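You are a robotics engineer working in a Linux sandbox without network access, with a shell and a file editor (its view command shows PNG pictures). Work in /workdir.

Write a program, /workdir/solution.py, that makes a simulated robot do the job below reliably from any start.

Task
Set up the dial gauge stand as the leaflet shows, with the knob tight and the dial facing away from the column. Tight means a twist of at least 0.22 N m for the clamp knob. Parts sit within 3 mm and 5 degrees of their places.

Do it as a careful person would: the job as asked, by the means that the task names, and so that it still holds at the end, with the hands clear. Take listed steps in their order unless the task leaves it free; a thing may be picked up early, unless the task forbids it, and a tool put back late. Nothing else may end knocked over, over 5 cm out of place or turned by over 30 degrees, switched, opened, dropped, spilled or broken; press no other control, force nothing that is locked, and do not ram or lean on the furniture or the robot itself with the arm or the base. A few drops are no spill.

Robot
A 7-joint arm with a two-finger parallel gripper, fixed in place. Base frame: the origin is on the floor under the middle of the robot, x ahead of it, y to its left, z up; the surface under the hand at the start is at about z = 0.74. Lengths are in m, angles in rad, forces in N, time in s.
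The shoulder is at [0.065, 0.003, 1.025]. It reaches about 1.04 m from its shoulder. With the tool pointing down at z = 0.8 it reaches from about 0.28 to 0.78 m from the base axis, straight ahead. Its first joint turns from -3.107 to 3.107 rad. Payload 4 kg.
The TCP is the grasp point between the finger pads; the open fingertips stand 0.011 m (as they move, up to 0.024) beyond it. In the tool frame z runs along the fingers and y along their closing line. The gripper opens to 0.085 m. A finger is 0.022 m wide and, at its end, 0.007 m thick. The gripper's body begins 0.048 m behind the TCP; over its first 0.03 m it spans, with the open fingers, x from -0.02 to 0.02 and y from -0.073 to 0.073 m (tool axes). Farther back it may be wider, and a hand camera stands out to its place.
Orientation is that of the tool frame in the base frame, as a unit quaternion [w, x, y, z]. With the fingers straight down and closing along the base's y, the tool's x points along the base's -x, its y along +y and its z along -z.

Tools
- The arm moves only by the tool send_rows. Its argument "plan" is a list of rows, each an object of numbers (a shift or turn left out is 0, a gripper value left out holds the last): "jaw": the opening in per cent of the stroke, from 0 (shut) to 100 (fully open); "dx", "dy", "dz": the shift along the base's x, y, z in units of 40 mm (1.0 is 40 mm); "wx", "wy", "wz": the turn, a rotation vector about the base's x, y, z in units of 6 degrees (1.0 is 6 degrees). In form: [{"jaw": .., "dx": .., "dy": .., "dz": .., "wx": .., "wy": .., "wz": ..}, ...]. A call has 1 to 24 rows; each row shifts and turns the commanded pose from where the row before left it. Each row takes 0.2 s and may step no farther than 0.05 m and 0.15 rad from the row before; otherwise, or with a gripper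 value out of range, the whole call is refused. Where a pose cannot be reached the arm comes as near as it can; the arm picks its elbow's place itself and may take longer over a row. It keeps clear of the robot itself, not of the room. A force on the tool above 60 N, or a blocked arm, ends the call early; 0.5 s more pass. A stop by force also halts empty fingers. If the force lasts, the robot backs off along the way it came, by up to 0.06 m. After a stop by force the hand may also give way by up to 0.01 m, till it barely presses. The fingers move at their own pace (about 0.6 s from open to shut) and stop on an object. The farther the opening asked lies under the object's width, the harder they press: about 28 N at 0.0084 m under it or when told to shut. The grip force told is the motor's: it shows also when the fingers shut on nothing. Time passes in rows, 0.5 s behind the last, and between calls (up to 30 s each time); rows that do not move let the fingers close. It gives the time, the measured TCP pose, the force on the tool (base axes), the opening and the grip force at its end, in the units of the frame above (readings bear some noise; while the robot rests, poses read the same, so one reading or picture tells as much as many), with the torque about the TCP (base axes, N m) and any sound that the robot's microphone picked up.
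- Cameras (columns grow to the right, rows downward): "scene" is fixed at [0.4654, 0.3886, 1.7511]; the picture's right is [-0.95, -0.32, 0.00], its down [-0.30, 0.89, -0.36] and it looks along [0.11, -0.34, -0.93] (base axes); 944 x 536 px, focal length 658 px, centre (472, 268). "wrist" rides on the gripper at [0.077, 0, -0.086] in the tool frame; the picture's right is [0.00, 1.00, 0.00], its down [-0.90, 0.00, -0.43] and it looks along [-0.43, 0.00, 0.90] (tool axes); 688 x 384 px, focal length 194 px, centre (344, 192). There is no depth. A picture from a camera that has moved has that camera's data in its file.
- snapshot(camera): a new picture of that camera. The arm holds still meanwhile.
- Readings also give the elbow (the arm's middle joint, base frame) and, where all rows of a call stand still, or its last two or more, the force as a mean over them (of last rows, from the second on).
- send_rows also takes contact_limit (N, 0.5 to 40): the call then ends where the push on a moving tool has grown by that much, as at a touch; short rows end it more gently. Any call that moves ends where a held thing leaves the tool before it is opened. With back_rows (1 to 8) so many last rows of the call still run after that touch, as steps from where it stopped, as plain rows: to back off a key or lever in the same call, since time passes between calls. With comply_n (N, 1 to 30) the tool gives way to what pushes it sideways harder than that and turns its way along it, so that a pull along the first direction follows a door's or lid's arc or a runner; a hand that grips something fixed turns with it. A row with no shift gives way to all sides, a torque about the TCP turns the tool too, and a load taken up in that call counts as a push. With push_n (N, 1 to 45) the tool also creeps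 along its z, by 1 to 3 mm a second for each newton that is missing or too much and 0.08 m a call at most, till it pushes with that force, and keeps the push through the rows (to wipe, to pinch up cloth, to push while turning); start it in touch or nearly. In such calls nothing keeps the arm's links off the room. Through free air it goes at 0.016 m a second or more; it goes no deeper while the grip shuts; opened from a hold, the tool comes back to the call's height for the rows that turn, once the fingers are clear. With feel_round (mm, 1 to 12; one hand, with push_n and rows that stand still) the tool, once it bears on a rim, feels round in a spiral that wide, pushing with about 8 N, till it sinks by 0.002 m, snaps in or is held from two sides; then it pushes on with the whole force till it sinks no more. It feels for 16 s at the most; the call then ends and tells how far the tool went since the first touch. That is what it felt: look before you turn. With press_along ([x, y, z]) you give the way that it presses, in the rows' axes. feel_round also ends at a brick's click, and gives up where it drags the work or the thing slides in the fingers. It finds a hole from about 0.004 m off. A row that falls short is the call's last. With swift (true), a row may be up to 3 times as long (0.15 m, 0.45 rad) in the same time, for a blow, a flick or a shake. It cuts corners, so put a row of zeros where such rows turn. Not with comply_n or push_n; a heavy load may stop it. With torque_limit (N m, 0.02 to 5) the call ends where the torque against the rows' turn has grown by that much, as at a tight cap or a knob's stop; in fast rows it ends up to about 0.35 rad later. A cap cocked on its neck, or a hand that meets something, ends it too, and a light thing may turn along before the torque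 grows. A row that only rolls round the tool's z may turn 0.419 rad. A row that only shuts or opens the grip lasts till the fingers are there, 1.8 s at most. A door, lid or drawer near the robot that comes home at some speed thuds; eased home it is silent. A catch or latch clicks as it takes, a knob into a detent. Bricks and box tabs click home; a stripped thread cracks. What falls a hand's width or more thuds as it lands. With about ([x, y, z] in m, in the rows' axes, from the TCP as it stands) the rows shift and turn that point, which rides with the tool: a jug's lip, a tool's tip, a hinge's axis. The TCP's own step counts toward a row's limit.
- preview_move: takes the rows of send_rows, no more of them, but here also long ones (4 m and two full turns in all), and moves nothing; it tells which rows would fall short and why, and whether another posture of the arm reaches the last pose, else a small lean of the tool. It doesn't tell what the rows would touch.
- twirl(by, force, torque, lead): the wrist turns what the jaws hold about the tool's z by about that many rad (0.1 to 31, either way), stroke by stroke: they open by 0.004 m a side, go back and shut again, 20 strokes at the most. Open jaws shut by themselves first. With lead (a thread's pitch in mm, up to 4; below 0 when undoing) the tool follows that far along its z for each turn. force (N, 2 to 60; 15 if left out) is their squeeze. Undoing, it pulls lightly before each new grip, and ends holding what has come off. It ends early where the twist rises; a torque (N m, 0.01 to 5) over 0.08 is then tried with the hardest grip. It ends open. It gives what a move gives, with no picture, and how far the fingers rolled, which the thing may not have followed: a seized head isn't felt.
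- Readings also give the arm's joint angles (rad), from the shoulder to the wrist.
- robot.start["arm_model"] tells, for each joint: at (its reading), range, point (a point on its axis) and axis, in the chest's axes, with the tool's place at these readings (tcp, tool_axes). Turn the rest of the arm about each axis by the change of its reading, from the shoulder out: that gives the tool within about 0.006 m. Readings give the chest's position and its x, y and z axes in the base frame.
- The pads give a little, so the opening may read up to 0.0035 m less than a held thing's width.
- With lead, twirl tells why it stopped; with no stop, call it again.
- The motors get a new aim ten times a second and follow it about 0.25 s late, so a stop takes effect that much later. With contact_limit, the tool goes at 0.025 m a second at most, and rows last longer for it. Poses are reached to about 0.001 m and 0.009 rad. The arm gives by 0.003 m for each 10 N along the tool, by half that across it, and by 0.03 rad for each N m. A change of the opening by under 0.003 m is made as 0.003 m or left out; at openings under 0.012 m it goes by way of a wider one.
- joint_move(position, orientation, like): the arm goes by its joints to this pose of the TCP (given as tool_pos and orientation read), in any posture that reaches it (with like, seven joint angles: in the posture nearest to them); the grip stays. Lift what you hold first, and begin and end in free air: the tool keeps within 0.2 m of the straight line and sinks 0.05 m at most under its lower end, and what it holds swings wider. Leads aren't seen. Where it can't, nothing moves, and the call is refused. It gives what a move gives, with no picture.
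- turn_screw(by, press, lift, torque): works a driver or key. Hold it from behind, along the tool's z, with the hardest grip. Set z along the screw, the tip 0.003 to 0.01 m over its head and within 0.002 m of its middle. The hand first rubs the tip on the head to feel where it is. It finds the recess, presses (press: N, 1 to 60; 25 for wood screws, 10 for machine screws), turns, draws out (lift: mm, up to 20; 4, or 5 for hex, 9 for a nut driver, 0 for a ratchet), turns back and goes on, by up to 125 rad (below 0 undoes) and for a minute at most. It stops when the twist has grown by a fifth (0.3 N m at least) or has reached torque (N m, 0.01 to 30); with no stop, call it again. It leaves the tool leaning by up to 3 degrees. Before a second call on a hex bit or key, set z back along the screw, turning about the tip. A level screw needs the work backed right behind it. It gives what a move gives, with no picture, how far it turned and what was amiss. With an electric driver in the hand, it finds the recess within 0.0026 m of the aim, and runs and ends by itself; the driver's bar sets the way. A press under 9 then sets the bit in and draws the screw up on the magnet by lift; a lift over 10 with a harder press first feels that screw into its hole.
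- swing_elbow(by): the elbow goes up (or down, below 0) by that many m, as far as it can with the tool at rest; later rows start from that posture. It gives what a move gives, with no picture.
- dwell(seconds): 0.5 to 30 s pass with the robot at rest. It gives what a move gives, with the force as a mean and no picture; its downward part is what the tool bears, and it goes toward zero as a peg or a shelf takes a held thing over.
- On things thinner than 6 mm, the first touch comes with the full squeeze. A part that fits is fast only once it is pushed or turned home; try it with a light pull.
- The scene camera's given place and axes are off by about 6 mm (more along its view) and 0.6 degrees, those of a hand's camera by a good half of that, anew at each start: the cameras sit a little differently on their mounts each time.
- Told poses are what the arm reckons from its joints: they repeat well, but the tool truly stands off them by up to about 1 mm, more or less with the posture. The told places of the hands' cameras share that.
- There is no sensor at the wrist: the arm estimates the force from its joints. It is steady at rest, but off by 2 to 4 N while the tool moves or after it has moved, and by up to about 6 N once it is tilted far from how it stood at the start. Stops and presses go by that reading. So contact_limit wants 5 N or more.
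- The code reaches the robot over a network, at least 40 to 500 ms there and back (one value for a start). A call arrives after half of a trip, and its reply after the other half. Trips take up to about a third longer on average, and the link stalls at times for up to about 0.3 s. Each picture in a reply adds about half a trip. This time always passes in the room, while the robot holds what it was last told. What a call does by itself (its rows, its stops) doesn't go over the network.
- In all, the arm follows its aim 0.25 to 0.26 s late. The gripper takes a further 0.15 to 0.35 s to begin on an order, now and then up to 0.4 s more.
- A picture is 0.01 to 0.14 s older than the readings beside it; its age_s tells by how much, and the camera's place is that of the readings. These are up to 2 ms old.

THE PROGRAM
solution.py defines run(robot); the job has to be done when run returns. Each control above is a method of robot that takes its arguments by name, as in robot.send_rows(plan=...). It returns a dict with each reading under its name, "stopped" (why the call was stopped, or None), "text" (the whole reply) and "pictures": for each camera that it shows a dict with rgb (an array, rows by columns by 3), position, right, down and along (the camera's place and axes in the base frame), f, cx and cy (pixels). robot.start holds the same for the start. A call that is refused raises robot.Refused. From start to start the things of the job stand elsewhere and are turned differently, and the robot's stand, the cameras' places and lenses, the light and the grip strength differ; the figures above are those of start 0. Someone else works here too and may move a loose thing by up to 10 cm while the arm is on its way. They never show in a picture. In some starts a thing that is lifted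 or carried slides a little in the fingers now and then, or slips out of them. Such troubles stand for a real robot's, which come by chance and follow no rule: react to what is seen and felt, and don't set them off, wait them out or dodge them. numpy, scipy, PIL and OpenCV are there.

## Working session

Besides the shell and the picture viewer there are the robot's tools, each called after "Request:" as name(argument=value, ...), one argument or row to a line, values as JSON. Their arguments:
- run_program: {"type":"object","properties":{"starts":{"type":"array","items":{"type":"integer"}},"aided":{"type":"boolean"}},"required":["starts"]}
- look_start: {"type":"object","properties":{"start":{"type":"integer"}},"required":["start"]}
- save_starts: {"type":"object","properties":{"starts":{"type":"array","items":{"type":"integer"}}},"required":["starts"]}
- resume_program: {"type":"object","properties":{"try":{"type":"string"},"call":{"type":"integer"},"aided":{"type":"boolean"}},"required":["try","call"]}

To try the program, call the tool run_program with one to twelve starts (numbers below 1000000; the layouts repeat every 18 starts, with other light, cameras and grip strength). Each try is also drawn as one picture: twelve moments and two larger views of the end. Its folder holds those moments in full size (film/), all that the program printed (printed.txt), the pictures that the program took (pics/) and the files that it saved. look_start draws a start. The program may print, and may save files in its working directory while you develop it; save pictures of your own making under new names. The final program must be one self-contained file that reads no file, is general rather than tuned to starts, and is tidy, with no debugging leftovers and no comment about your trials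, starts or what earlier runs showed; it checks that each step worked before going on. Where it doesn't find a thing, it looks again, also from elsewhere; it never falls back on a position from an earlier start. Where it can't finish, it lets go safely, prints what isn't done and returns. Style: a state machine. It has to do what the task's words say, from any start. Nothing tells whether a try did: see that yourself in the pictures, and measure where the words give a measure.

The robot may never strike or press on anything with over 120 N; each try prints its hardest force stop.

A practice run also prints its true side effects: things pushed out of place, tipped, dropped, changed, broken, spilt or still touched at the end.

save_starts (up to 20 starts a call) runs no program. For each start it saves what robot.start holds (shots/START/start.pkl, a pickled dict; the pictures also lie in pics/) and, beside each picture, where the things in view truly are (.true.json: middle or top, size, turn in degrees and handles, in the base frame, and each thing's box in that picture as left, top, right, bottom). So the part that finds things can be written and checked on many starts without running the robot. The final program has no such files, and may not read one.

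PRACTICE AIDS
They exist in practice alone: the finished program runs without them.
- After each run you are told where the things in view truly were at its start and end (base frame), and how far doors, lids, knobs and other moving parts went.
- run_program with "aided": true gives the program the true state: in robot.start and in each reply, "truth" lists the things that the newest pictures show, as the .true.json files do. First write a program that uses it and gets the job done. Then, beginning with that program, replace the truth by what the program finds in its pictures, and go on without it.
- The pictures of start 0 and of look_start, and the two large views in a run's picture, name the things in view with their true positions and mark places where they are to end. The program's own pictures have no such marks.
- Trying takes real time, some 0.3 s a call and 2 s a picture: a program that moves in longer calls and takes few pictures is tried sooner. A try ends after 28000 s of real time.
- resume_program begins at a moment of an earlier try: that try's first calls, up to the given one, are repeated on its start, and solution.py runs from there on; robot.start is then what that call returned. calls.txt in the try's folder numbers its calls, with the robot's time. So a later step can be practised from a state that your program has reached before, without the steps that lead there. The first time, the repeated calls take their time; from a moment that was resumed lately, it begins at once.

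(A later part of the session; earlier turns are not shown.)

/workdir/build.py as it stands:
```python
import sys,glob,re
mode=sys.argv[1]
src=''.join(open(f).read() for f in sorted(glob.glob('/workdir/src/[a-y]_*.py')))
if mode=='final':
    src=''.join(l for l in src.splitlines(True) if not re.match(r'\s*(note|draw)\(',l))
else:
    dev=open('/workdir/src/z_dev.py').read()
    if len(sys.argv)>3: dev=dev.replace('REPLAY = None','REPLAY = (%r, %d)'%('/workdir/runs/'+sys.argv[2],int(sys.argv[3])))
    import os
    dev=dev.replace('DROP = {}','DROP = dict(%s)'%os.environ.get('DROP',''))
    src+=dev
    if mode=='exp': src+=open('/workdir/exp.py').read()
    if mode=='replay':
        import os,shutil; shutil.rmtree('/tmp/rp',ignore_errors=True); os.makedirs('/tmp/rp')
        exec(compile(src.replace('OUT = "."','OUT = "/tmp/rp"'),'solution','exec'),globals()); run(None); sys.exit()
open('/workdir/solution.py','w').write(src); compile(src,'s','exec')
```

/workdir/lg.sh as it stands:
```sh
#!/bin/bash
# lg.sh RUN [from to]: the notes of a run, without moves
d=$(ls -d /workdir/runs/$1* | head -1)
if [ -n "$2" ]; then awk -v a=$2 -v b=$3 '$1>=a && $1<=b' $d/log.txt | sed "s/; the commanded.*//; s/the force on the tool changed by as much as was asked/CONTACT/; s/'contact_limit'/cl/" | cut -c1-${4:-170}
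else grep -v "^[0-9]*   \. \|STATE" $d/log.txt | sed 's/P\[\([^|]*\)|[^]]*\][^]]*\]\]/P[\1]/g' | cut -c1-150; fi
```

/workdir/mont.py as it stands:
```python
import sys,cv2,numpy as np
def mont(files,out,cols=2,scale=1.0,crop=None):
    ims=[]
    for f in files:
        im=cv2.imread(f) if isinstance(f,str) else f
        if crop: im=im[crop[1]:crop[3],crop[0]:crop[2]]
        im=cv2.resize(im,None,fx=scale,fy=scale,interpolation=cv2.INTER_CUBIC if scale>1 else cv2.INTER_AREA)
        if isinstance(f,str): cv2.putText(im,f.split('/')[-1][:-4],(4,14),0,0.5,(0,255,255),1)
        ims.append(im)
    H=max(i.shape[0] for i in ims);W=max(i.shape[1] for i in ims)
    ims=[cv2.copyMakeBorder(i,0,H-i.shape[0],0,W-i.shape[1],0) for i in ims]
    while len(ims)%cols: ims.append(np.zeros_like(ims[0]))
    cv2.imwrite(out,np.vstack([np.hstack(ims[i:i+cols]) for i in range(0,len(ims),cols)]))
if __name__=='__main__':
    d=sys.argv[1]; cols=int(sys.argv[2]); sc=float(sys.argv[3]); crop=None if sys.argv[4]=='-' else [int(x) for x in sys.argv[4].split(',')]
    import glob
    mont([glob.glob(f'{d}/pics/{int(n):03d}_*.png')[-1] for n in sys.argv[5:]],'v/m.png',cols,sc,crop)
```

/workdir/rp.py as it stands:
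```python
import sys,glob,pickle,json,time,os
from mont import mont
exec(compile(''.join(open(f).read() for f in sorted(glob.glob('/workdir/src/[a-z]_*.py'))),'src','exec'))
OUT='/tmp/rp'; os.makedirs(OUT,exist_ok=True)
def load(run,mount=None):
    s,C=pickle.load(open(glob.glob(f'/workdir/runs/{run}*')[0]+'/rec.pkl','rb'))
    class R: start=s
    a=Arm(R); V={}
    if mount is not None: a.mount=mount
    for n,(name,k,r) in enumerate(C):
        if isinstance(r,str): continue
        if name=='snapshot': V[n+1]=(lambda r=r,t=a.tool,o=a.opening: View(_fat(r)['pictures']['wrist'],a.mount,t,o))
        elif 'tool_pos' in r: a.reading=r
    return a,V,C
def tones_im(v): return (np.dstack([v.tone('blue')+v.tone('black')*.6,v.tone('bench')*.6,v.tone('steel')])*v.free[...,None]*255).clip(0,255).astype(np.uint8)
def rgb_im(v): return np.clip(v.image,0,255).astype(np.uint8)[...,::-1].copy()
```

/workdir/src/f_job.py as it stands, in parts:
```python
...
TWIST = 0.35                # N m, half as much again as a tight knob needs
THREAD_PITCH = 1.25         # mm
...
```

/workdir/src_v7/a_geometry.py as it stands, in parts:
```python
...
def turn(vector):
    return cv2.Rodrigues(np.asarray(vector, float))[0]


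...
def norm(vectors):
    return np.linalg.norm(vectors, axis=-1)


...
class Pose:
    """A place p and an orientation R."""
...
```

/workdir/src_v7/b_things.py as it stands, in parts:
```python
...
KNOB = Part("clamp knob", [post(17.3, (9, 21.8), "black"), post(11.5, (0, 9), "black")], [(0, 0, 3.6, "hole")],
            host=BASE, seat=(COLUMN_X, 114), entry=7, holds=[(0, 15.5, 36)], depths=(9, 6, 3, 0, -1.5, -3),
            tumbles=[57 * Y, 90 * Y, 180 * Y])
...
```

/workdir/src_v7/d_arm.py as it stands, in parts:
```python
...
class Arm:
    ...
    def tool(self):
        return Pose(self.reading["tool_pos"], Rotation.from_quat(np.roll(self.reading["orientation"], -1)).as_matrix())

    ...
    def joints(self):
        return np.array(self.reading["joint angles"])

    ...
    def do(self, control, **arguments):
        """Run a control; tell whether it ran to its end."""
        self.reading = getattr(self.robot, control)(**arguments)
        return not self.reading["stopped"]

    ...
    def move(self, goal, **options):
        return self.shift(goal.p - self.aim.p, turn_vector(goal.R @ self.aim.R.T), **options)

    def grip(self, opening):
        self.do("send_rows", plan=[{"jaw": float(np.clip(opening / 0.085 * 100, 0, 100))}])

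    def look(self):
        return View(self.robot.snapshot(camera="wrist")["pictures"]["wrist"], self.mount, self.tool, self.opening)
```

```bash
cd /workdir; ./lg.sh 033_start214 | tail -n +55 | head -70; n=$(grep -m1 "SETBACK" runs/033_start214/log.txt | cut -d' ' -f1); ./lg.sh 033_start214 $((n-22)) $((n+8)) 190
```

```text
146 stand 0.635 [-0.84 -0.14  0.  ] 0.04023
146 on seat gauge bracket 0.8194 [ 0.27 -0.02  0.14] [-0.   -1.43 -0.12]
146 plan fit 1.459 P[0.6149 0.0400 0.7696] P[0.7614 0.0904 0.8836]
151 hover 0.8118 0.5695 [-0.16  0.55  0.  ] 0
155 grasped 0.8298 0.036 [ 0.24 -0.38  0.84] [ 0.23 -0.11  0.  ]
161 held 0.915 0.9105 0.1576 [-0.06 -0.06  0.13] [0. 0. 0.]
161 stand 0.6958 [0.39 0.11 0.  ] 0.06891
161 align [ 0.46  0.02 23.01] [ 0.14 -1.14 -0.03]
163 seating 0.7997 [-0.8  0.9  3.4] [-0.02 -0.16 -0.09]
163 seated 0.7997 [-0.8  0.9  3.4]
164 twirl 13.46 None
165 twirl 1.082 the grip shut on nothing
168 stand 0.1888 [-0.99  0.18  0.  ] 0.401
168 SETBACK the base is not where it was
182 base 0.7275 P[0.7495 0.0663 0.7395]
202 calibrated 0.739 P[0.7490 0.0665 0.7396] [-2.11 -2.04 -5.29  2.91 -0.25 -1.2 ] [0.739 0.3659 0.5629 0.3589]
202 on seat clamp knob 0.7946 [0.   0.   4.84] [0. 0. 0.]
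202 sight clamp knob 0.7946 P[0.7755 0.0576 0.8584] [0 0.3573 0 0.1854 0.3296 0 0.2256 0.5438 0 0.1543 0.2039 0 0.7946]
202 sight dial gauge 0.6562 P[0.6713 -0.2501 0.7396] [0.6562]
202 plan park 15.57 P[0.7736 0.0577 0.8884] P[0.5587 0.1013 0.7695]
206 hover 0.7683 0.09172 [0.03 0.09 0.  ] 0
210 grasped 0.9125 0.036 [-0.29 -0.53 -0.11] [-0.12 -0.04  0.07]
212 SETBACK the arm was stopped on its way
220 on seat clamp knob 0.7407 [0.   0.   4.24] [0. 0. 0.]
220 sight clamp knob 0.7407 P[0.7755 0.0576 0.8578] [0 0.1475 0 0 0.1356 0 0 0.1391 0 0 0.1746 0 0.7407]
220 plan park 15.56 P[0.7736 0.0577 0.8878] P[0.5587 0.1013 0.7695]
225 hover 0.7683 0.4971 [-0.46  0.18  0.  ] 0
229 grasped 0.8144 0.036 [-0.3  -0.22 -0.72] [ 0.33 -0.17  0.1 ]
231 SETBACK the arm was stopped on its way
239 on seat clamp knob 0.7963 [0.   0.   3.99] [0. 0. 0.]
239 sight clamp knob 0.7963 P[0.7755 0.0576 0.8576] [0 0.1638 0 0 0.2148 0 0 0.1459 0 0 0.1577 0 0.7963]
239 plan park 15.56 P[0.7736 0.0577 0.8875] P[0.5587 0.1013 0.7695]
244 hover 0.7805 0.7429 [-0.74  0.1   0.  ] 0
248 grasped 0.8021 0.036 [-0.15 -0.3  -0.75] [ 0.22 -0.05  0.21]
250 SETBACK the arm was stopped on its way
258 on seat clamp knob 0.7798 [0.   0.   4.03] [0. 0. 0.]
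258 sight clamp knob 0.7798 P[0.7755 0.0576 0.8576] [0 0 0 0 0.1928 0 0 0.2086 0 0 0.1781 0 0.7798]
258 plan park 15.56 P[0.7736 0.0577 0.8876] P[0.5587 0.1013 0.7695]
263 hover 0.8415 0.6356 [-0.63  0.04  0.  ] 0
267 grasped 0.8065 0.036 [-0.3 -0.2 -0.6] [ 0.01  0.07 -0.03]
269 SETBACK the arm was stopped on its way
277 on seat clamp knob 0.7593 [0.   0.   3.31] [0. 0. 0.]
277 sight clamp knob 0.7593 P[0.7755 0.0576 0.8569] [0 0.1617 0 0 0.2055 0 0 0.1824 0 0 0.1683 0 0.7593]
277 plan park 15.56 P[0.7736 0.0577 0.8868] P[0.5587 0.1013 0.7695]
282 hover 0.7561 1.177 [-1.18 -0.04  0.  ] 0
286 grasped 0.7611 0.036 [-0.31  0.08 -0.58] [ 0.12  0.19 -0.03]
288 SETBACK the arm was stopped on its way
296 on seat clamp knob 0.8257 [0.   0.   3.88] [0. 0. 0.]
296 sight clamp knob 0.8257 P[0.7755 0.0576 0.8575] [0 0.1956 0 0 0.2217 0 0 0.2351 0 0 0.1591 0 0.8257]
296 plan park 15.56 P[0.7736 0.0577 0.8874] P[0.5587 0.1013 0.7695]
301 hover 0.8882 0.8819 [-0.88 -0.04  0.  ] 0
305 grasped 0.875 0.036 [-0.3   0.07 -0.26] [-0.   -0.04  0.08]
307 SETBACK the arm was stopped on its way
315 on seat clamp knob 0.787 [0.   0.   3.53] [0. 0. 0.]
315 sight clamp knob 0.787 P[0.7755 0.0576 0.8571] [0 0 0 0 0.1668 0 0 0.1266 0 0 0.1755 0 0.787]
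315 plan park 15.56 P[0.7736 0.0577 0.8871] P[0.5587 0.1013 0.7695]
320 hover 0.8042 1.517 [-1.52 -0.01  0.  ] 0
324 grasped 0.8431 0.036 [ 0.11 -0.33 -1.15] [ 0.1  -0.04  0.2 ]
326 SETBACK the arm was stopped on its way
334 on seat clamp knob 0.6481 [0.   0.   2.36] [0. 0. 0.]
334 sight clamp knob 0.6481 P[0.7755 0.0576 0.8560] [0 0.1759 0 0 0.2295 0 0 0.03372 0 0 0.1443 0 0.6481]
334 plan park 15.55 P[0.7736 0.0577 0.8859] P[0.5587 0.1013 0.7695]
339 hover 0.7162 1.649 [-1.63 -0.25  0.  ] 0
343 grasped 0.5024 0.036 [-0.37 -0.21 -0.03] [-0.22  0.08 -0.05]
345 SETBACK the arm was stopped on its way
351 cpu 209.9
146 stand 0.635 [-0.84 -0.14  0.  ] 0.04023
146 on seat gauge bracket 0.8194 [ 0.27 -0.02  0.14] [-0.   -1.43 -0.12]
146 STATE CHOOSE gauge bracket
146 STATE APPROACH clamp knob
146 plan fit 1.459 P[0.6149 0.0400 0.7696|x [1. 0. 0.] z [ 0.  0. -1.]] P[0.7614 0.0904 0.8836|x [1. 0. 0.] z [ 0.  0. -1.]]
147   . send_rows 1x[0 0 0]  [0.7469 0.0909 0.8822] F [-1.1 1.3 -0.4] w 0.048 0 t 335.7 
148   . send_rows 1x[ 0.  0. 20.]  [0.7472 0.0912 0.902] F [-0.4 -0.3 0.3] w 0.0475 0.1 t 337.4 
149   . joint_move   [0.6144 0.04 0.8955] F [0 1.2 -0.8] w 0.0475 0 t 339.7 
150   . send_rows 4x[   0.    0. -100.] {cl: 10} [0.6145 0.04 0.7952] F [-0.6 1.6 -0.9] w 0.0475 0.2 t 344.4 
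151 hover 0.8118 0.5695 [-0.16  0.55  0.  ] 0
151 STATE GRASP clamp knob
152   . send_rows 1x[-0.2  0.5  0. ]  [0.6146 0.04 0.7955] F [-0.7 1.4 -0.8] w 0.0475 0 t 345.5 
153   . send_rows 9x[  0.    0.  -25.5] {cl: 8} [0.6138 0.0409 0.7697] F [-2 0.7 0.3] w 0.0475 0.1 t 348 
154   . send_rows 1x[0 0 0]  [0.6146 0.0405 0.7704] F [-1.2 0.8 -0.9] w 0.036 22.6 t 349.4 
155 grasped 0.8298 0.036 [ 0.24 -0.38  0.84] [ 0.23 -0.11  0.  ]
156   . send_rows 4x[ 0.  0. 25.]  [0.6142 0.0405 0.7953] F [-0.3 0.5 0.6] w 0.036 22.8 t 351.2 
156 STATE CARRY clamp knob
157   . send_rows 4x[  0.   0. 100.]  [0.6142 0.0405 0.8956] F [-3.3 2.8 -1.7] w 0.036 23.1 t 353.4 
158   . joint_move   [0.7154 0.065 0.917] F [-2.4 0.4 0.1] w 0.036 22.8 t 355.7 
159   . joint_move   [0.7613 0.0904 0.9273] F [-1.9 0.9 0.2] w 0.036 23.2 t 358 
160   . send_rows 1x[  0.   0. -20.] {cl: 10} [0.7608 0.0903 0.9076] F [-1.6 0.8 -0.6] w 0.036 23 t 359.5 
160 STATE ALIGN clamp knob
161 held 0.915 0.9105 0.1576 [-0.06 -0.06  0.13] [0. 0. 0.]
161 stand 0.6958 [0.39 0.11 0.  ] 0.06891
161 align [ 0.46  0.02 23.01] [ 0.14 -1.14 -0.03]
162   . send_rows 4x[ 0.2  0.1 -9. ] {cl: 8} [0.7614 0.0904 0.8984] F [-0.9 1 1] w 0.036 22.7 t 361.4 
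162 STATE SEAT clamp knob
163   . send_rows 10x[  0.    0.  -11.5] {cl: 7} [0.7606 0.0903 0.8917] F [-0.8 0.9 3.4] w 0.036 23.3 t 364.3 stopped in row 10: CONTACT
163 seating 0.7997 [-0.8  0.9  3.4] [-0.02 -0.16 -0.09]
163 seated 0.7997 [-0.8  0.9  3.4]
163 STATE TIGHTEN clamp knob
164   . twirl  {'by': 18, 'force': 20, 'torque': 0.35, 'lead': 1.25} [0.7629 0.0906 0.89] F [-2.1 0.2 0.1] w 0.0535 0 t 426.2 
164 twirl 13.46 None
165   . twirl  {'by': 18, 'force': 20, 'torque': 0.35, 'lead': 1.25} [0.764 0.0947 0.8898] F [-5.6 3.5 0] w 0.0401 2.7 t 441.8 the grip shut on nothing
165 twirl 1.082 the grip shut on nothing
165 STATE RELEASE clamp knob
166   . send_rows 1x[0 0 0]  [0.764 0.0923 0.8896] F [-1.1 1.6 0.8] w 0.0487 0.1 t 443.5 
167   . send_rows 4x[ 0.3 -2.3 24.6]  [0.7656 0.0897 0.9148] F [-1.5 0.9 1.4] w 0.0487 0 t 445 
167 STATE CHECK clamp knob
168 stand 0.1888 [-0.99  0.18  0.  ] 0.401
168 SETBACK the base is not where it was
168 STATE RECOVER clamp knob
168 STATE SURVEY clamp knob
169   . send_rows 1x[0 0 0]  [0.7655 0.0896 0.9146] F [-1.4 0.7 0.9] w 0.0852 0.1 t 446.9 
170   . joint_move   [0.7021 0.1983 0.9668] F [-0.7 0.8 -1] w 0.0852 0 t 449.6 
171   . joint_move   [0.5631 0.2701 0.9857] F [-1.9 0.9 -0.2] w 0.0852 0 t 452.1 
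172   . joint_move   [0.3822 0.2732 0.97] F [-1.6 1.1 -1.1] w 0.0852 0.1 t 454.5 
174   . joint_move   [0.4512 0.1425 0.9697] F [-0.9 1.4 1] w 0.0852 0.1 t 456.9 
175   . joint_move   [0.47 -0.0003 0.97] F [-1.8 -1.1 -0.7] w 0.0852 0.1 t 458.7 
```

View /workdir/runs/033_start214/film.png

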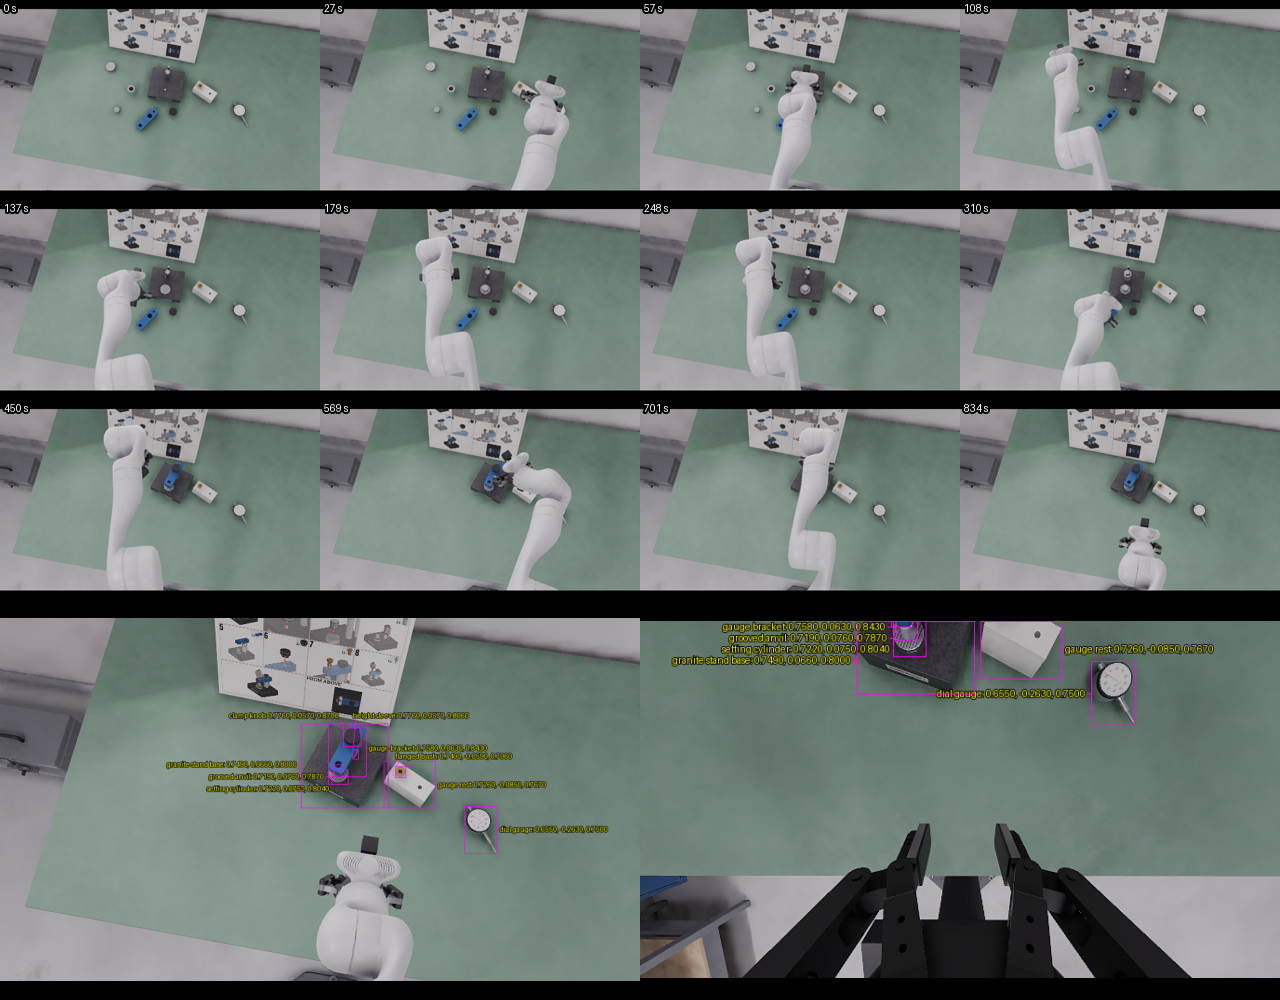

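```bash
cd /workdir; python - <<'E'
from rp import *
for run in ['033_start214','030_start88','024_start70','025_start52','022_start52','015_start16','033_start215']:
    a,V,C=load(run); print(run)
    for n,(name,k,r) in enumerate(C):
        if name=='twirl' or (n+1<len(C) and C[n+1][0]=='twirl'):
            a.reading=r
            print('  ',n+1,name,r['tool_pos'],'z',a.tool.R[:,2].round(3),'x',a.tool.R[:,0].round(2),'j',r['joint angles'],'F',r['force'],'w',r['width'],r['clock'],r.get('fingers rolled'),r['stopped'])
            if '214' in run: print(r['text'])
E
```

```text
033_start214
   163 send_rows [0.7606, 0.0903, 0.8917] z [-0. -0. -1.] x [ 1. -0. -0.] j [0.129, 1.215, 0.017, 0.26, -0.012, 1.67, -0.126] F [-0.8, 0.9, 3.4] w 0.036 364.3 None stopped in row 10: the force on the tool changed by as much as was asked; the commanded pose now lies on the row's line, as far along as the tool got
clock: 364.3
tool_pos: [0.7606, 0.0903, 0.8917]
orientation: [0.002, 1.0, 0.0, -0.002]
force: [-0.8, 0.9, 3.4]
moment: [-0.02, -0.16, -0.09]
width: 0.036
finger_force: 23.3
joint angles: [0.129, 1.215, 0.017, 0.26, -0.012, 1.67, -0.126]
elbow: [0.4522, 0.046, 1.1708]
joints allow a turn about the tool's z of: [2.967, -3.142]
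chest position: [-0.0, -0.0001, 1.0248]
chest axes: [[1.0, 0.0, 0.0], [0.0, 1.0, 0.0], [0.0, 0.0, 1.0]]
stopped in row 10: the force on the tool changed by as much as was asked; the commanded pose now lies on the row's line, as far along as the tool got
   164 twirl [0.7629, 0.0906, 0.89] z [-0.02 -0.01 -1.  ] x [ 0.63 -0.78 -0.  ] j [0.129, 1.314, 0.04, 0.038, -0.035, 1.806, -1.021] F [-2.1, 0.2, 0.1] w 0.0535 426.2 13.456 None
clock: 426.2
tool_pos: [0.7629, 0.0906, 0.89]
orientation: [0.007, 0.902, -0.432, -0.006]
force: [-2.1, 0.2, 0.1]
mean force: [-2.11, 0.27, 0.12]
moment: [0.12, -0.22, 0.01]
width: 0.0535
finger_force: 0.0
joint angles: [0.129, 1.314, 0.04, 0.038, -0.035, 1.806, -1.021]
elbow: [0.4638, 0.047, 1.1309]
chest position: [-0.0, -0.0001, 1.0248]
chest axes: [[1.0, 0.0, 0.0], [0.0, 1.0, 0.0], [0.0, 0.0, 1.0]]
fingers rolled: 13.456
strokes: 6
   165 twirl [0.764, 0.0947, 0.8898] z [-0.01 -0.01 -1.  ] x [ 0.32  0.95 -0.01] j [0.134, 1.323, -0.014, 0.021, 0.019, 1.81, 1.108] F [-5.6, 3.5, 0.0] w 0.0401 441.8 1.082 the grip shut on nothing
clock: 441.8
tool_pos: [0.764, 0.0947, 0.8898]
orientation: [-0.001, 0.814, 0.581, -0.007]
force: [-5.6, 3.5, 0.0]
mean force: [7.17, 4.56, 0.36]
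moment: [-0.25, -0.63, 0.01]
width: 0.0401
finger_force: 2.7
joint angles: [0.134, 1.323, -0.014, 0.021, 0.019, 1.81, 1.108]
elbow: [0.4649, 0.0492, 1.128]
chest position: [-0.0, 0.0002, 1.0248]
chest axes: [[1.0, -0.0001, 0.0], [0.0001, 1.0, -0.0003], [0.0, 0.0003, 1.0]]
fingers rolled: 1.082
strokes: 2
stopped: the grip shut on nothing
030_start88
   160 send_rows [0.7622, 0.0913, 0.8916] z [ 0.  0. -1.] x [1. 0. 0.] j [0.129, 1.213, 0.019, 0.265, -0.017, 1.66, -0.12] F [-0.8, 1.4, 6.0] w 0.036 343.0 None None
   161 twirl [0.7613, 0.0913, 0.8883] z [-0.  0. -1.] x [-0.87 -0.49 -0.  ] j [0.15, 1.21, 0.19, 0.283, -0.183, 1.656, -2.726] F [-0.5, -1.3, 1.3] w 0.0536 406.4 15.184 None
   162 twirl [0.7632, 0.0915, 0.8868] z [ 0.   -0.01 -1.  ] x [-0.87 -0.48 -0.  ] j [0.159, 1.218, 0.251, 0.267, -0.232, 1.662, -2.73] F [-1.8, -1.2, 1.6] w 0.0536 466.6 12.566 None
   163 twirl [0.7622, 0.0915, 0.8862] z [ 0.   -0.01 -1.  ] x [ 0.53 -0.85  0.01] j [0.147, 1.213, 0.12, 0.281, -0.103, 1.648, -1.131] F [-1.8, -0.1, 2.5] w 0.0536 507.7 5.603 the twist at the wrist rose to the torque asked for
   164 twirl [0.7624, 0.0913, 0.8863] z [ 0.   -0.01 -1.  ] x [ 0.5  -0.87  0.01] j [0.147, 1.215, 0.124, 0.276, -0.106, 1.653, -1.161] F [-1.4, -0.9, 0.0] w 0.0536 520.4 0.0 the twist at the wrist rose to the torque asked for
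024_start70
   120 send_rows [0.7628, 0.0908, 0.8906] z [ 0.  0. -1.] x [ 1. -0.  0.] j [0.127, 1.216, 0.009, 0.262, -0.01, 1.66, -0.127] F [0.2, -1.2, 5.7] w 0.0361 282.3 None None
   121 twirl [0.7623, 0.0907, 0.8897] z [ 0. -0. -1.] x [-0.87 -0.5   0.  ] j [0.155, 1.216, 0.234, 0.264, -0.216, 1.669, -2.714] F [-0.8, 0.2, 0.2] w 0.0532 346.3 15.184 None
   122 twirl [0.7612, 0.091, 0.8894] z [ 0.  0. -1.] x [-0.87 -0.49 -0.  ] j [0.15, 1.201, 0.187, 0.3, -0.178, 1.644, -2.721] F [-0.7, 1.0, -1.1] w 0.0524 406.8 12.566 None
   123 twirl [0.7634, 0.0901, 0.8895] z [ 0.    0.01 -1.  ] x [ 0.57 -0.82 -0.  ] j [0.131, 1.215, 0.075, 0.264, -0.077, 1.658, -1.075] F [0.0, -0.1, -1.1] w 0.0532 448.0 5.603 the twist at the wrist rose to the torque asked for
   124 twirl [0.7634, 0.0902, 0.8896] z [ 0.    0.01 -1.  ] x [ 0.55 -0.84 -0.  ] j [0.133, 1.216, 0.079, 0.26, -0.079, 1.662, -1.107] F [-1.2, 1.0, -1.1] w 0.0521 460.4 0.0 the twist at the wrist rose to the torque asked for
025_start52
   141 send_rows [0.7624, 0.0906, 0.8902] z [ 0.01 -0.   -1.  ] x [ 1.   -0.    0.01] j [0.129, 1.203, 0.01, 0.295, -0.005, 1.637, -0.131] F [-0.1, -0.3, 5.4] w 0.0359 326.0 None None
   142 twirl [0.7614, 0.09, 0.89] z [-0.01  0.   -1.  ] x [-0.87 -0.5   0.  ] j [0.141, 1.225, 0.164, 0.239, -0.159, 1.686, -2.721] F [0.1, -1.7, -0.2] w 0.0533 389.6 15.184 None
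   143 twirl [0.7631, 0.0908, 0.8891] z [ 0.   -0.01 -1.  ] x [-0.87 -0.49  0.  ] j [0.157, 1.218, 0.237, 0.262, -0.216, 1.667, -2.719] F [0.2, -0.8, 0.0] w 0.0536 450.6 12.566 None
   144 twirl [0.7631, 0.0906, 0.8891] z [-0.01 -0.01 -1.  ] x [ 0.59 -0.81  0.  ] j [0.138, 1.253, 0.103, 0.18, -0.093, 1.717, -1.061] F [0.4, -1.2, -0.3] w 0.0533 491.0 5.603 the twist at the wrist rose to the torque asked for
   145 twirl [0.7631, 0.0907, 0.8894] z [-0.01 -0.01 -1.  ] x [ 0.54 -0.84  0.  ] j [0.138, 1.253, 0.105, 0.178, -0.096, 1.719, -1.114] F [0.0, -0.4, -0.6] w 0.052 503.4 0.017 the twist at the wrist rose to the torque asked for
022_start52
   141 send_rows [0.7627, 0.0904, 0.8894] z [ 0. -0. -1.] x [ 1.  0. -0.] j [0.129, 1.227, 0.012, 0.243, -0.009, 1.674, -0.124] F [2.3, -0.5, 6.0] w 0.0359 329.6 None None
   142 twirl [0.7628, 0.0901, 0.8873] z [-0.01  0.01 -1.  ] x [-0.86 -0.5  -0.  ] j [0.134, 1.236, 0.155, 0.225, -0.162, 1.689, -2.716] F [0.5, -0.5, 0.3] w 0.0525 393.5 15.184 None
   143 twirl [0.7611, 0.0901, 0.8879] z [ 0.  0. -1.] x [-0.87 -0.5  -0.  ] j [0.161, 1.204, 0.262, 0.297, -0.244, 1.649, -2.705] F [0.3, -0.5, 0.3] w 0.0536 455.5 12.566 None
   144 twirl [0.7629, 0.09, 0.8883] z [ 0.01  0.01 -1.  ] x [ 0.58 -0.82 -0.  ] j [0.136, 1.208, 0.115, 0.286, -0.117, 1.646, -1.058] F [-0.1, -0.5, -0.6] w 0.0533 496.2 5.603 the twist at the wrist rose to the torque asked for
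   145 twirl [0.7628, 0.0902, 0.8887] z [ 0.    0.01 -1.  ] x [ 0.56 -0.83 -0.01] j [0.136, 1.211, 0.117, 0.274, -0.117, 1.655, -1.082] F [0.8, 0.0, -0.2] w 0.052 508.1 0.0 the twist at the wrist rose to the torque asked for
015_start16
   119 send_rows [0.764, 0.0906, 0.8895] z [ 0.    0.01 -1.  ] x [1. 0. 0.] j [0.124, 1.23, 0.009, 0.232, -0.014, 1.677, -0.12] F [-0.6, 1.4, 4.5] w 0.0359 253.9 None None
   120 twirl [0.7619, 0.0899, 0.8875] z [-0.  0. -1.] x [-0.86 -0.5  -0.  ] j [0.157, 1.21, 0.258, 0.284, -0.243, 1.655, -2.702] F [0.3, 0.3, -0.7] w 0.0525 318.7 15.184 None
   121 twirl [0.7632, 0.0907, 0.8864] z [ 0.   -0.01 -1.  ] x [-0.87 -0.49  0.  ] j [0.162, 1.218, 0.278, 0.272, -0.255, 1.66, -2.71] F [1.2, -0.5, 0.0] w 0.0536 379.8 12.566 None
   122 twirl [0.7636, 0.0911, 0.8864] z [-0.   -0.01 -1.  ] x [ 0.5  -0.86  0.01] j [0.141, 1.232, 0.101, 0.236, -0.087, 1.676, -1.161] F [0.8, -0.1, 0.2] w 0.0533 420.0 5.62 the twist at the wrist rose to the torque asked for
   123 twirl [0.7636, 0.0909, 0.8868] z [ 0.   -0.01 -1.  ] x [ 0.48 -0.88  0.01] j [0.141, 1.227, 0.101, 0.246, -0.089, 1.669, -1.185] F [0.8, 1.1, -0.5] w 0.0533 432.2 0.017 the twist at the wrist rose to the torque asked for
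033_start215
   139 send_rows [0.7126, 0.1416, 0.892] z [ 0.   -0.01 -1.  ] x [1. 0. 0.] j [0.218, 1.014, 0.012, 0.703, -0.005, 1.424, -0.211] F [-2.1, -0.6, 5.5] w 0.0357 289.8 None None
   140 twirl [0.7132, 0.1413, 0.89] z [-0.    0.01 -1.  ] x [-0.93 -0.36 -0.  ] j [0.353, 1.028, 0.482, 0.73, -0.426, 1.449, -2.813] F [-0.2, -0.5, 0.0] w 0.0533 352.9 15.359 None
   141 twirl [0.7127, 0.1413, 0.8886] z [ 0.01 -0.   -1.  ] x [-0.94 -0.35 -0.01] j [0.372, 1.021, 0.501, 0.754, -0.422, 1.428, -2.82] F [0.1, 0.1, -0.6] w 0.0521 413.2 12.566 None
   142 twirl [0.7127, 0.1413, 0.887] z [ 0.01 -0.   -1.  ] x [ 0.53 -0.85  0.01] j [0.274, 1.002, 0.185, 0.747, -0.154, 1.391, -1.162] F [-1.7, 1.8, -0.4] w 0.0524 453.5 5.166 the twist at the wrist rose to the torque asked for
   143 twirl [0.7127, 0.1415, 0.887] z [ 0.01 -0.01 -1.  ] x [ 0.51 -0.86  0.01] j [0.276, 1.007, 0.19, 0.737, -0.157, 1.4, -1.187] F [-1.3, 0.6, 1.2] w 0.0524 466.0 0.017 the twist at the wrist rose to the torque asked for
```

```bash
cd /workdir; cat > exp.py <<'E'

def EXP(job):
    arm = job.arm
    def tell(tag):
        arm.look(); r = arm.robot.snapshot(camera="scene")
        T = {t["name"]: t for t in r.get("truth", [])}
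        b, k = T.get("granite stand base"), T.get("clamp knob")
        print(tag, arm.tool.p.round(4), "z", arm.tool.R[:2, 2].round(3), "j", arm.joints.round(2), "F", arm.force, "w", arm.opening, arm.reading.get("fingers rolled"), arm.reading["stopped"] and arm.reading["stopped"][:30],
              b and (b["centre"], b["yaw"]), k and (k["centre"], k["yaw"]))
    tell("start")
    for n in range(6):
        arm.do("twirl", by=6, force=20, torque=TWIST, lead=THREAD_PITCH)
        tell(n)
E
python build.py exp 033_start214 163
```

```text
(no output)
```

Request:
resume_program(
  try="033_start214",
  call=163,
  aided=true,
)

```text
start 214: the program ran to its end; ended at 573 s after 20 calls; force stops 0; side effects: none; picture: runs/034_start214/film.png
truly, at the start (base frame, m): grooved anvil middle [0.783, 0.366, 0.747], turned -126.0 degrees; setting cylinder middle [0.582, 0.291, 0.75], turned -19.0 degrees; height sleeve middle [0.681, 0.241, 0.766], turned 86.0 degrees; gauge bracket middle [0.564, 0.15, 0.751], turned -124.0 degrees; flanged bush middle [0.74, -0.059, 0.796], turned -117.0 degrees; dial gauge middle [0.655, -0.263, 0.75], turned -54.0 degrees; clamp knob middle [0.616, 0.04, 0.751], turned 114.0 degrees
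truly, at the end (base frame, m): gauge bracket middle [0.758, 0.118, 0.843], turned -73.0 degrees; flanged bush middle [0.74, -0.059, 0.796], turned -117.0 degrees; dial gauge middle [0.655, -0.263, 0.75], turned -54.0 degrees; clamp knob middle [0.777, 0.123, 0.866], turned -111.0 degrees; granite stand base middle [0.75, 0.115, 0.8], turned -72.0 degrees; gauge rest middle [0.726, -0.085, 0.767], turned -117.0 degrees; gauge stand leaflet middle [0.974, 0.182, 0.873], turned -93.0 degrees
start [0.76 0.09 0.89] z [-0. -0.] j [ 0.13  1.22  0.02  0.26 -0.01  1.67 -0.13] F [-0.8  0.9  3.4] w 0.036 None stopped in row 10: the force o ([0.735, 0.09, 0.8], -90.0) ([0.762, 0.09, 0.872], 114.0)
0 [0.76 0.09 0.89] z [ 0.   -0.01] j [ 0.13  1.22  0.03  0.25 -0.02  1.67  0.16] F [0.6 0.6 1.3] w 0.0535 6.004 None ([0.735, 0.09, 0.8], -90.0) ([0.763, 0.09, 0.871], 131.0)
1 [0.76 0.09 0.89] z [ 0.01 -0.01] j [ 0.13  1.2  -0.01  0.31  0.03  1.62  0.44] F [-1.4 -0.6 -0.5] w 0.0535 6.004 None ([0.735, 0.09, 0.8], -90.0) ([0.763, 0.09, 0.87], 148.0)
2 [0.76 0.09 0.89] z [ 0.   -0.01] j [ 0.15  1.24  0.23  0.22 -0.2   1.69 -2.4 ] F [-1.2 -0.3  1.1] w 0.0535 6.004 None ([0.735, 0.09, 0.8], -90.0) ([0.763, 0.09, 0.868], 164.0)
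3 [0.76 0.09 0.89] z [-0.01 -0.01] j [ 0.14  1.26  0.18  0.15 -0.17  1.74 -2.13] F [-2.9  1.3 -0.1] w 0.0535 6.004 None ([0.735, 0.09, 0.8], -90.0) ([0.763, 0.09, 0.867], -179.0)
4 [0.76 0.09 0.89] z [-0.01 -0.01] j [ 0.13  1.32  0.13  0.02 -0.12  1.82 -1.78] F [-0.6  0.5  1.8] w 0.0535 6.004 None ([0.735, 0.09, 0.8], -90.0) ([0.763, 0.09, 0.866], -157.0)
5 [0.76 0.07 0.89] z [-0.   -0.02] j [ 0.16  1.17  0.28  0.37 -0.24  1.62  0.73] F [-0.5 -0.1  0. ] w 0.0 0.192 the grip shut on nothing ([0.75, 0.115, 0.8], -72.0) ([0.777, 0.123, 0.866], -111.0)
```

Request:
look_start(
  start=214,
)

```text
clock: 0.0
tool_pos: [0.2216, 0.304, 1.1005]
orientation: [0.0, 0.0, 1.0, 0.0]
force: [0.0, 0.0, 0.0]
moment: [0.0, 0.0, 0.0]
width: 0.0852
finger_force: 0.0
joint angles: [1.079, 0.075, 0.0, 1.606, 0.0, 1.461, 2.063]
elbow: [0.0799, 0.0249, 1.4439]
chest position: [-0.0, -0.0001, 1.0248]
chest axes: [[1.0, 0.0, 0.0], [0.0, 1.0, 0.0], [0.0, 0.0, 1.0]]
pictures: runs/035_start214/pics/000_scene.png, runs/035_start214/pics/000_wrist.png
```

```bash
cd /workdir; cat > exp.py <<'E'

def EXP(job):
    arm = job.arm
    def tell(tag):
        r = arm.robot.snapshot(camera="scene"); r2 = arm.robot.snapshot(camera="wrist")
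        T = {t["name"]: t for t in r.get("truth", []) + r2.get("truth", [])}
        b, k = T.get("granite stand base"), T.get("clamp knob")
        print(tag, (arm.tool.p*1000).round(1), "z", (arm.tool.R[:2, 2]*1000).round(0), "j", arm.joints.round(2), "F", arm.force, "w", arm.opening, arm.reading.get("fingers rolled"), arm.reading["stopped"] and arm.reading["stopped"][:30],
              b and (b["centre"], b["yaw"]), k and (k["centre"], k["yaw"], k["tilt"]))
    tell("start")
    arm.grip(0.048); arm.do("dwell", seconds=2); tell("open")
    seat = job.bench.seat(KNOB)
    for n in range(8):
        arm.aim = arm.tool
        hold = np.r_[seat.p[:2], arm.tool.p[2] - 0.012]
        axis = turn(0.06 * np.cross(hold, Z) / norm(hold[:2])) @ -Z
        tool = Pose(hold - 0.012 * axis, turn(np.cross(arm.tool.R[:, 2], axis)) @ arm.tool.R)
        arm.move(tool, step=0.003); 
        if not n: tell("leant")
        arm.do("twirl", by=9, force=20, torque=TWIST, lead=THREAD_PITCH)
        tell(n)
        if arm.reading["stopped"] and arm.reading["fingers rolled"] < 1: break
E
python build.py exp 033_start214 163
```

```text
(no output)
```

Request:
resume_program(
  try="033_start214",
  call=163,
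  aided=true,
)

```text
start 214: the program ran to its end; ended at 591 s after 28 calls; force stops 0; side effects: none; picture: runs/036_start214/film.png
truly, at the start (base frame, m): grooved anvil middle [0.783, 0.366, 0.747], turned -126.0 degrees; setting cylinder middle [0.582, 0.291, 0.75], turned -19.0 degrees; height sleeve middle [0.681, 0.241, 0.766], turned 86.0 degrees; gauge bracket middle [0.564, 0.15, 0.751], turned -124.0 degrees; flanged bush middle [0.74, -0.059, 0.796], turned -117.0 degrees; dial gauge middle [0.655, -0.263, 0.75], turned -54.0 degrees; clamp knob middle [0.616, 0.04, 0.751], turned 114.0 degrees
truly, at the end (base frame, m): grooved anvil middle [0.703, 0.09, 0.787], turned 176.0 degrees; setting cylinder middle [0.704, 0.09, 0.804], turned -49.0 degrees; height sleeve middle [0.763, 0.09, 0.806], turned 43.0 degrees; gauge bracket middle [0.744, 0.09, 0.843], turned -90.0 degrees; flanged bush middle [0.74, -0.059, 0.796], turned -117.0 degrees; dial gauge middle [0.655, -0.263, 0.75], turned -54.0 degrees; clamp knob middle [0.763, 0.09, 0.865], turned 0.0 degrees; granite stand base middle [0.735, 0.09, 0.8], turned -90.0 degrees; gauge rest middle [0.726, -0.085, 0.767], turned -117.0 degrees; gauge stand leaflet middle [0.974, 0.182, 0.873], turned -93.0 degrees
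start [760.6  90.3 891.7] z [-4. -4.] j [ 0.13  1.22  0.02  0.26 -0.01  1.67 -0.13] F [-0.8  0.9  3.4] w 0.036 None stopped in row 10: the force o ([0.735, 0.09, 0.8], -90.0) ([0.762, 0.09, 0.872], 114.0, 4)
open [760.8  90.4 891.9] z [-2. -4.] j [ 0.13  1.22  0.02  0.26 -0.01  1.67 -0.13] F [-0.9  0.9  2.9] w 0.0475 None None ([0.735, 0.09, 0.8], -90.0) ([0.763, 0.09, 0.872], 114.0, 0)
leant [761.1  90.4 891.3] z [60.  6.] j [ 0.13  1.1   0.01  0.52 -0.01  1.46 -0.12] F [-1.4  1.1  0.6] w 0.0475 None None ([0.735, 0.09, 0.8], -90.0) ([0.763, 0.09, 0.872], 114.0, 0)
0 [761.3  90.  888.4] z [63. -7.] j [ 0.22  1.1   0.39  0.55 -0.34  1.47 -2.74] F [-1.4  1.5 -0.8] w 0.0535 9.006 None ([0.735, 0.09, 0.8], -90.0) ([0.763, 0.09, 0.87], -43.0, 0)
1 [762.2  90.2 885.7] z [68.  5.] j [ 0.21  1.1   0.33  0.56 -0.29  1.44 -2.33] F [-1.3  2.3  0.5] w 0.0535 9.006 None ([0.735, 0.09, 0.8], -90.0) ([0.763, 0.09, 0.868], 157.0, 0)
2 [763.4  91.5 884.4] z [62.  1.] j [ 0.19  1.11  0.27  0.53 -0.24  1.46 -1.93] F [-0.1  1.   0.7] w 0.0533 9.006 None ([0.735, 0.09, 0.8], -90.0) ([0.763, 0.09, 0.866], -6.0, 0)
3 [761.9  90.2 882.4] z [44.  2.] j [ 0.15  1.12  0.11  0.49 -0.1   1.48 -0.84] F [-0.9 -0.1  0.6] w 0.0523 6.039 the twist at the wrist rose to ([0.735, 0.09, 0.8], -90.0) ([0.763, 0.09, 0.865], 1.0, 0)
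4 [761.6  90.4 882.8] z [47. -2.] j [ 0.16  1.12  0.16  0.5  -0.14  1.48 -1.12] F [-1.4 -0.8  0.4] w 0.0535 0.035 the twist at the wrist rose to ([0.735, 0.09, 0.8], -90.0) ([0.763, 0.09, 0.865], 0.0, 0)
```

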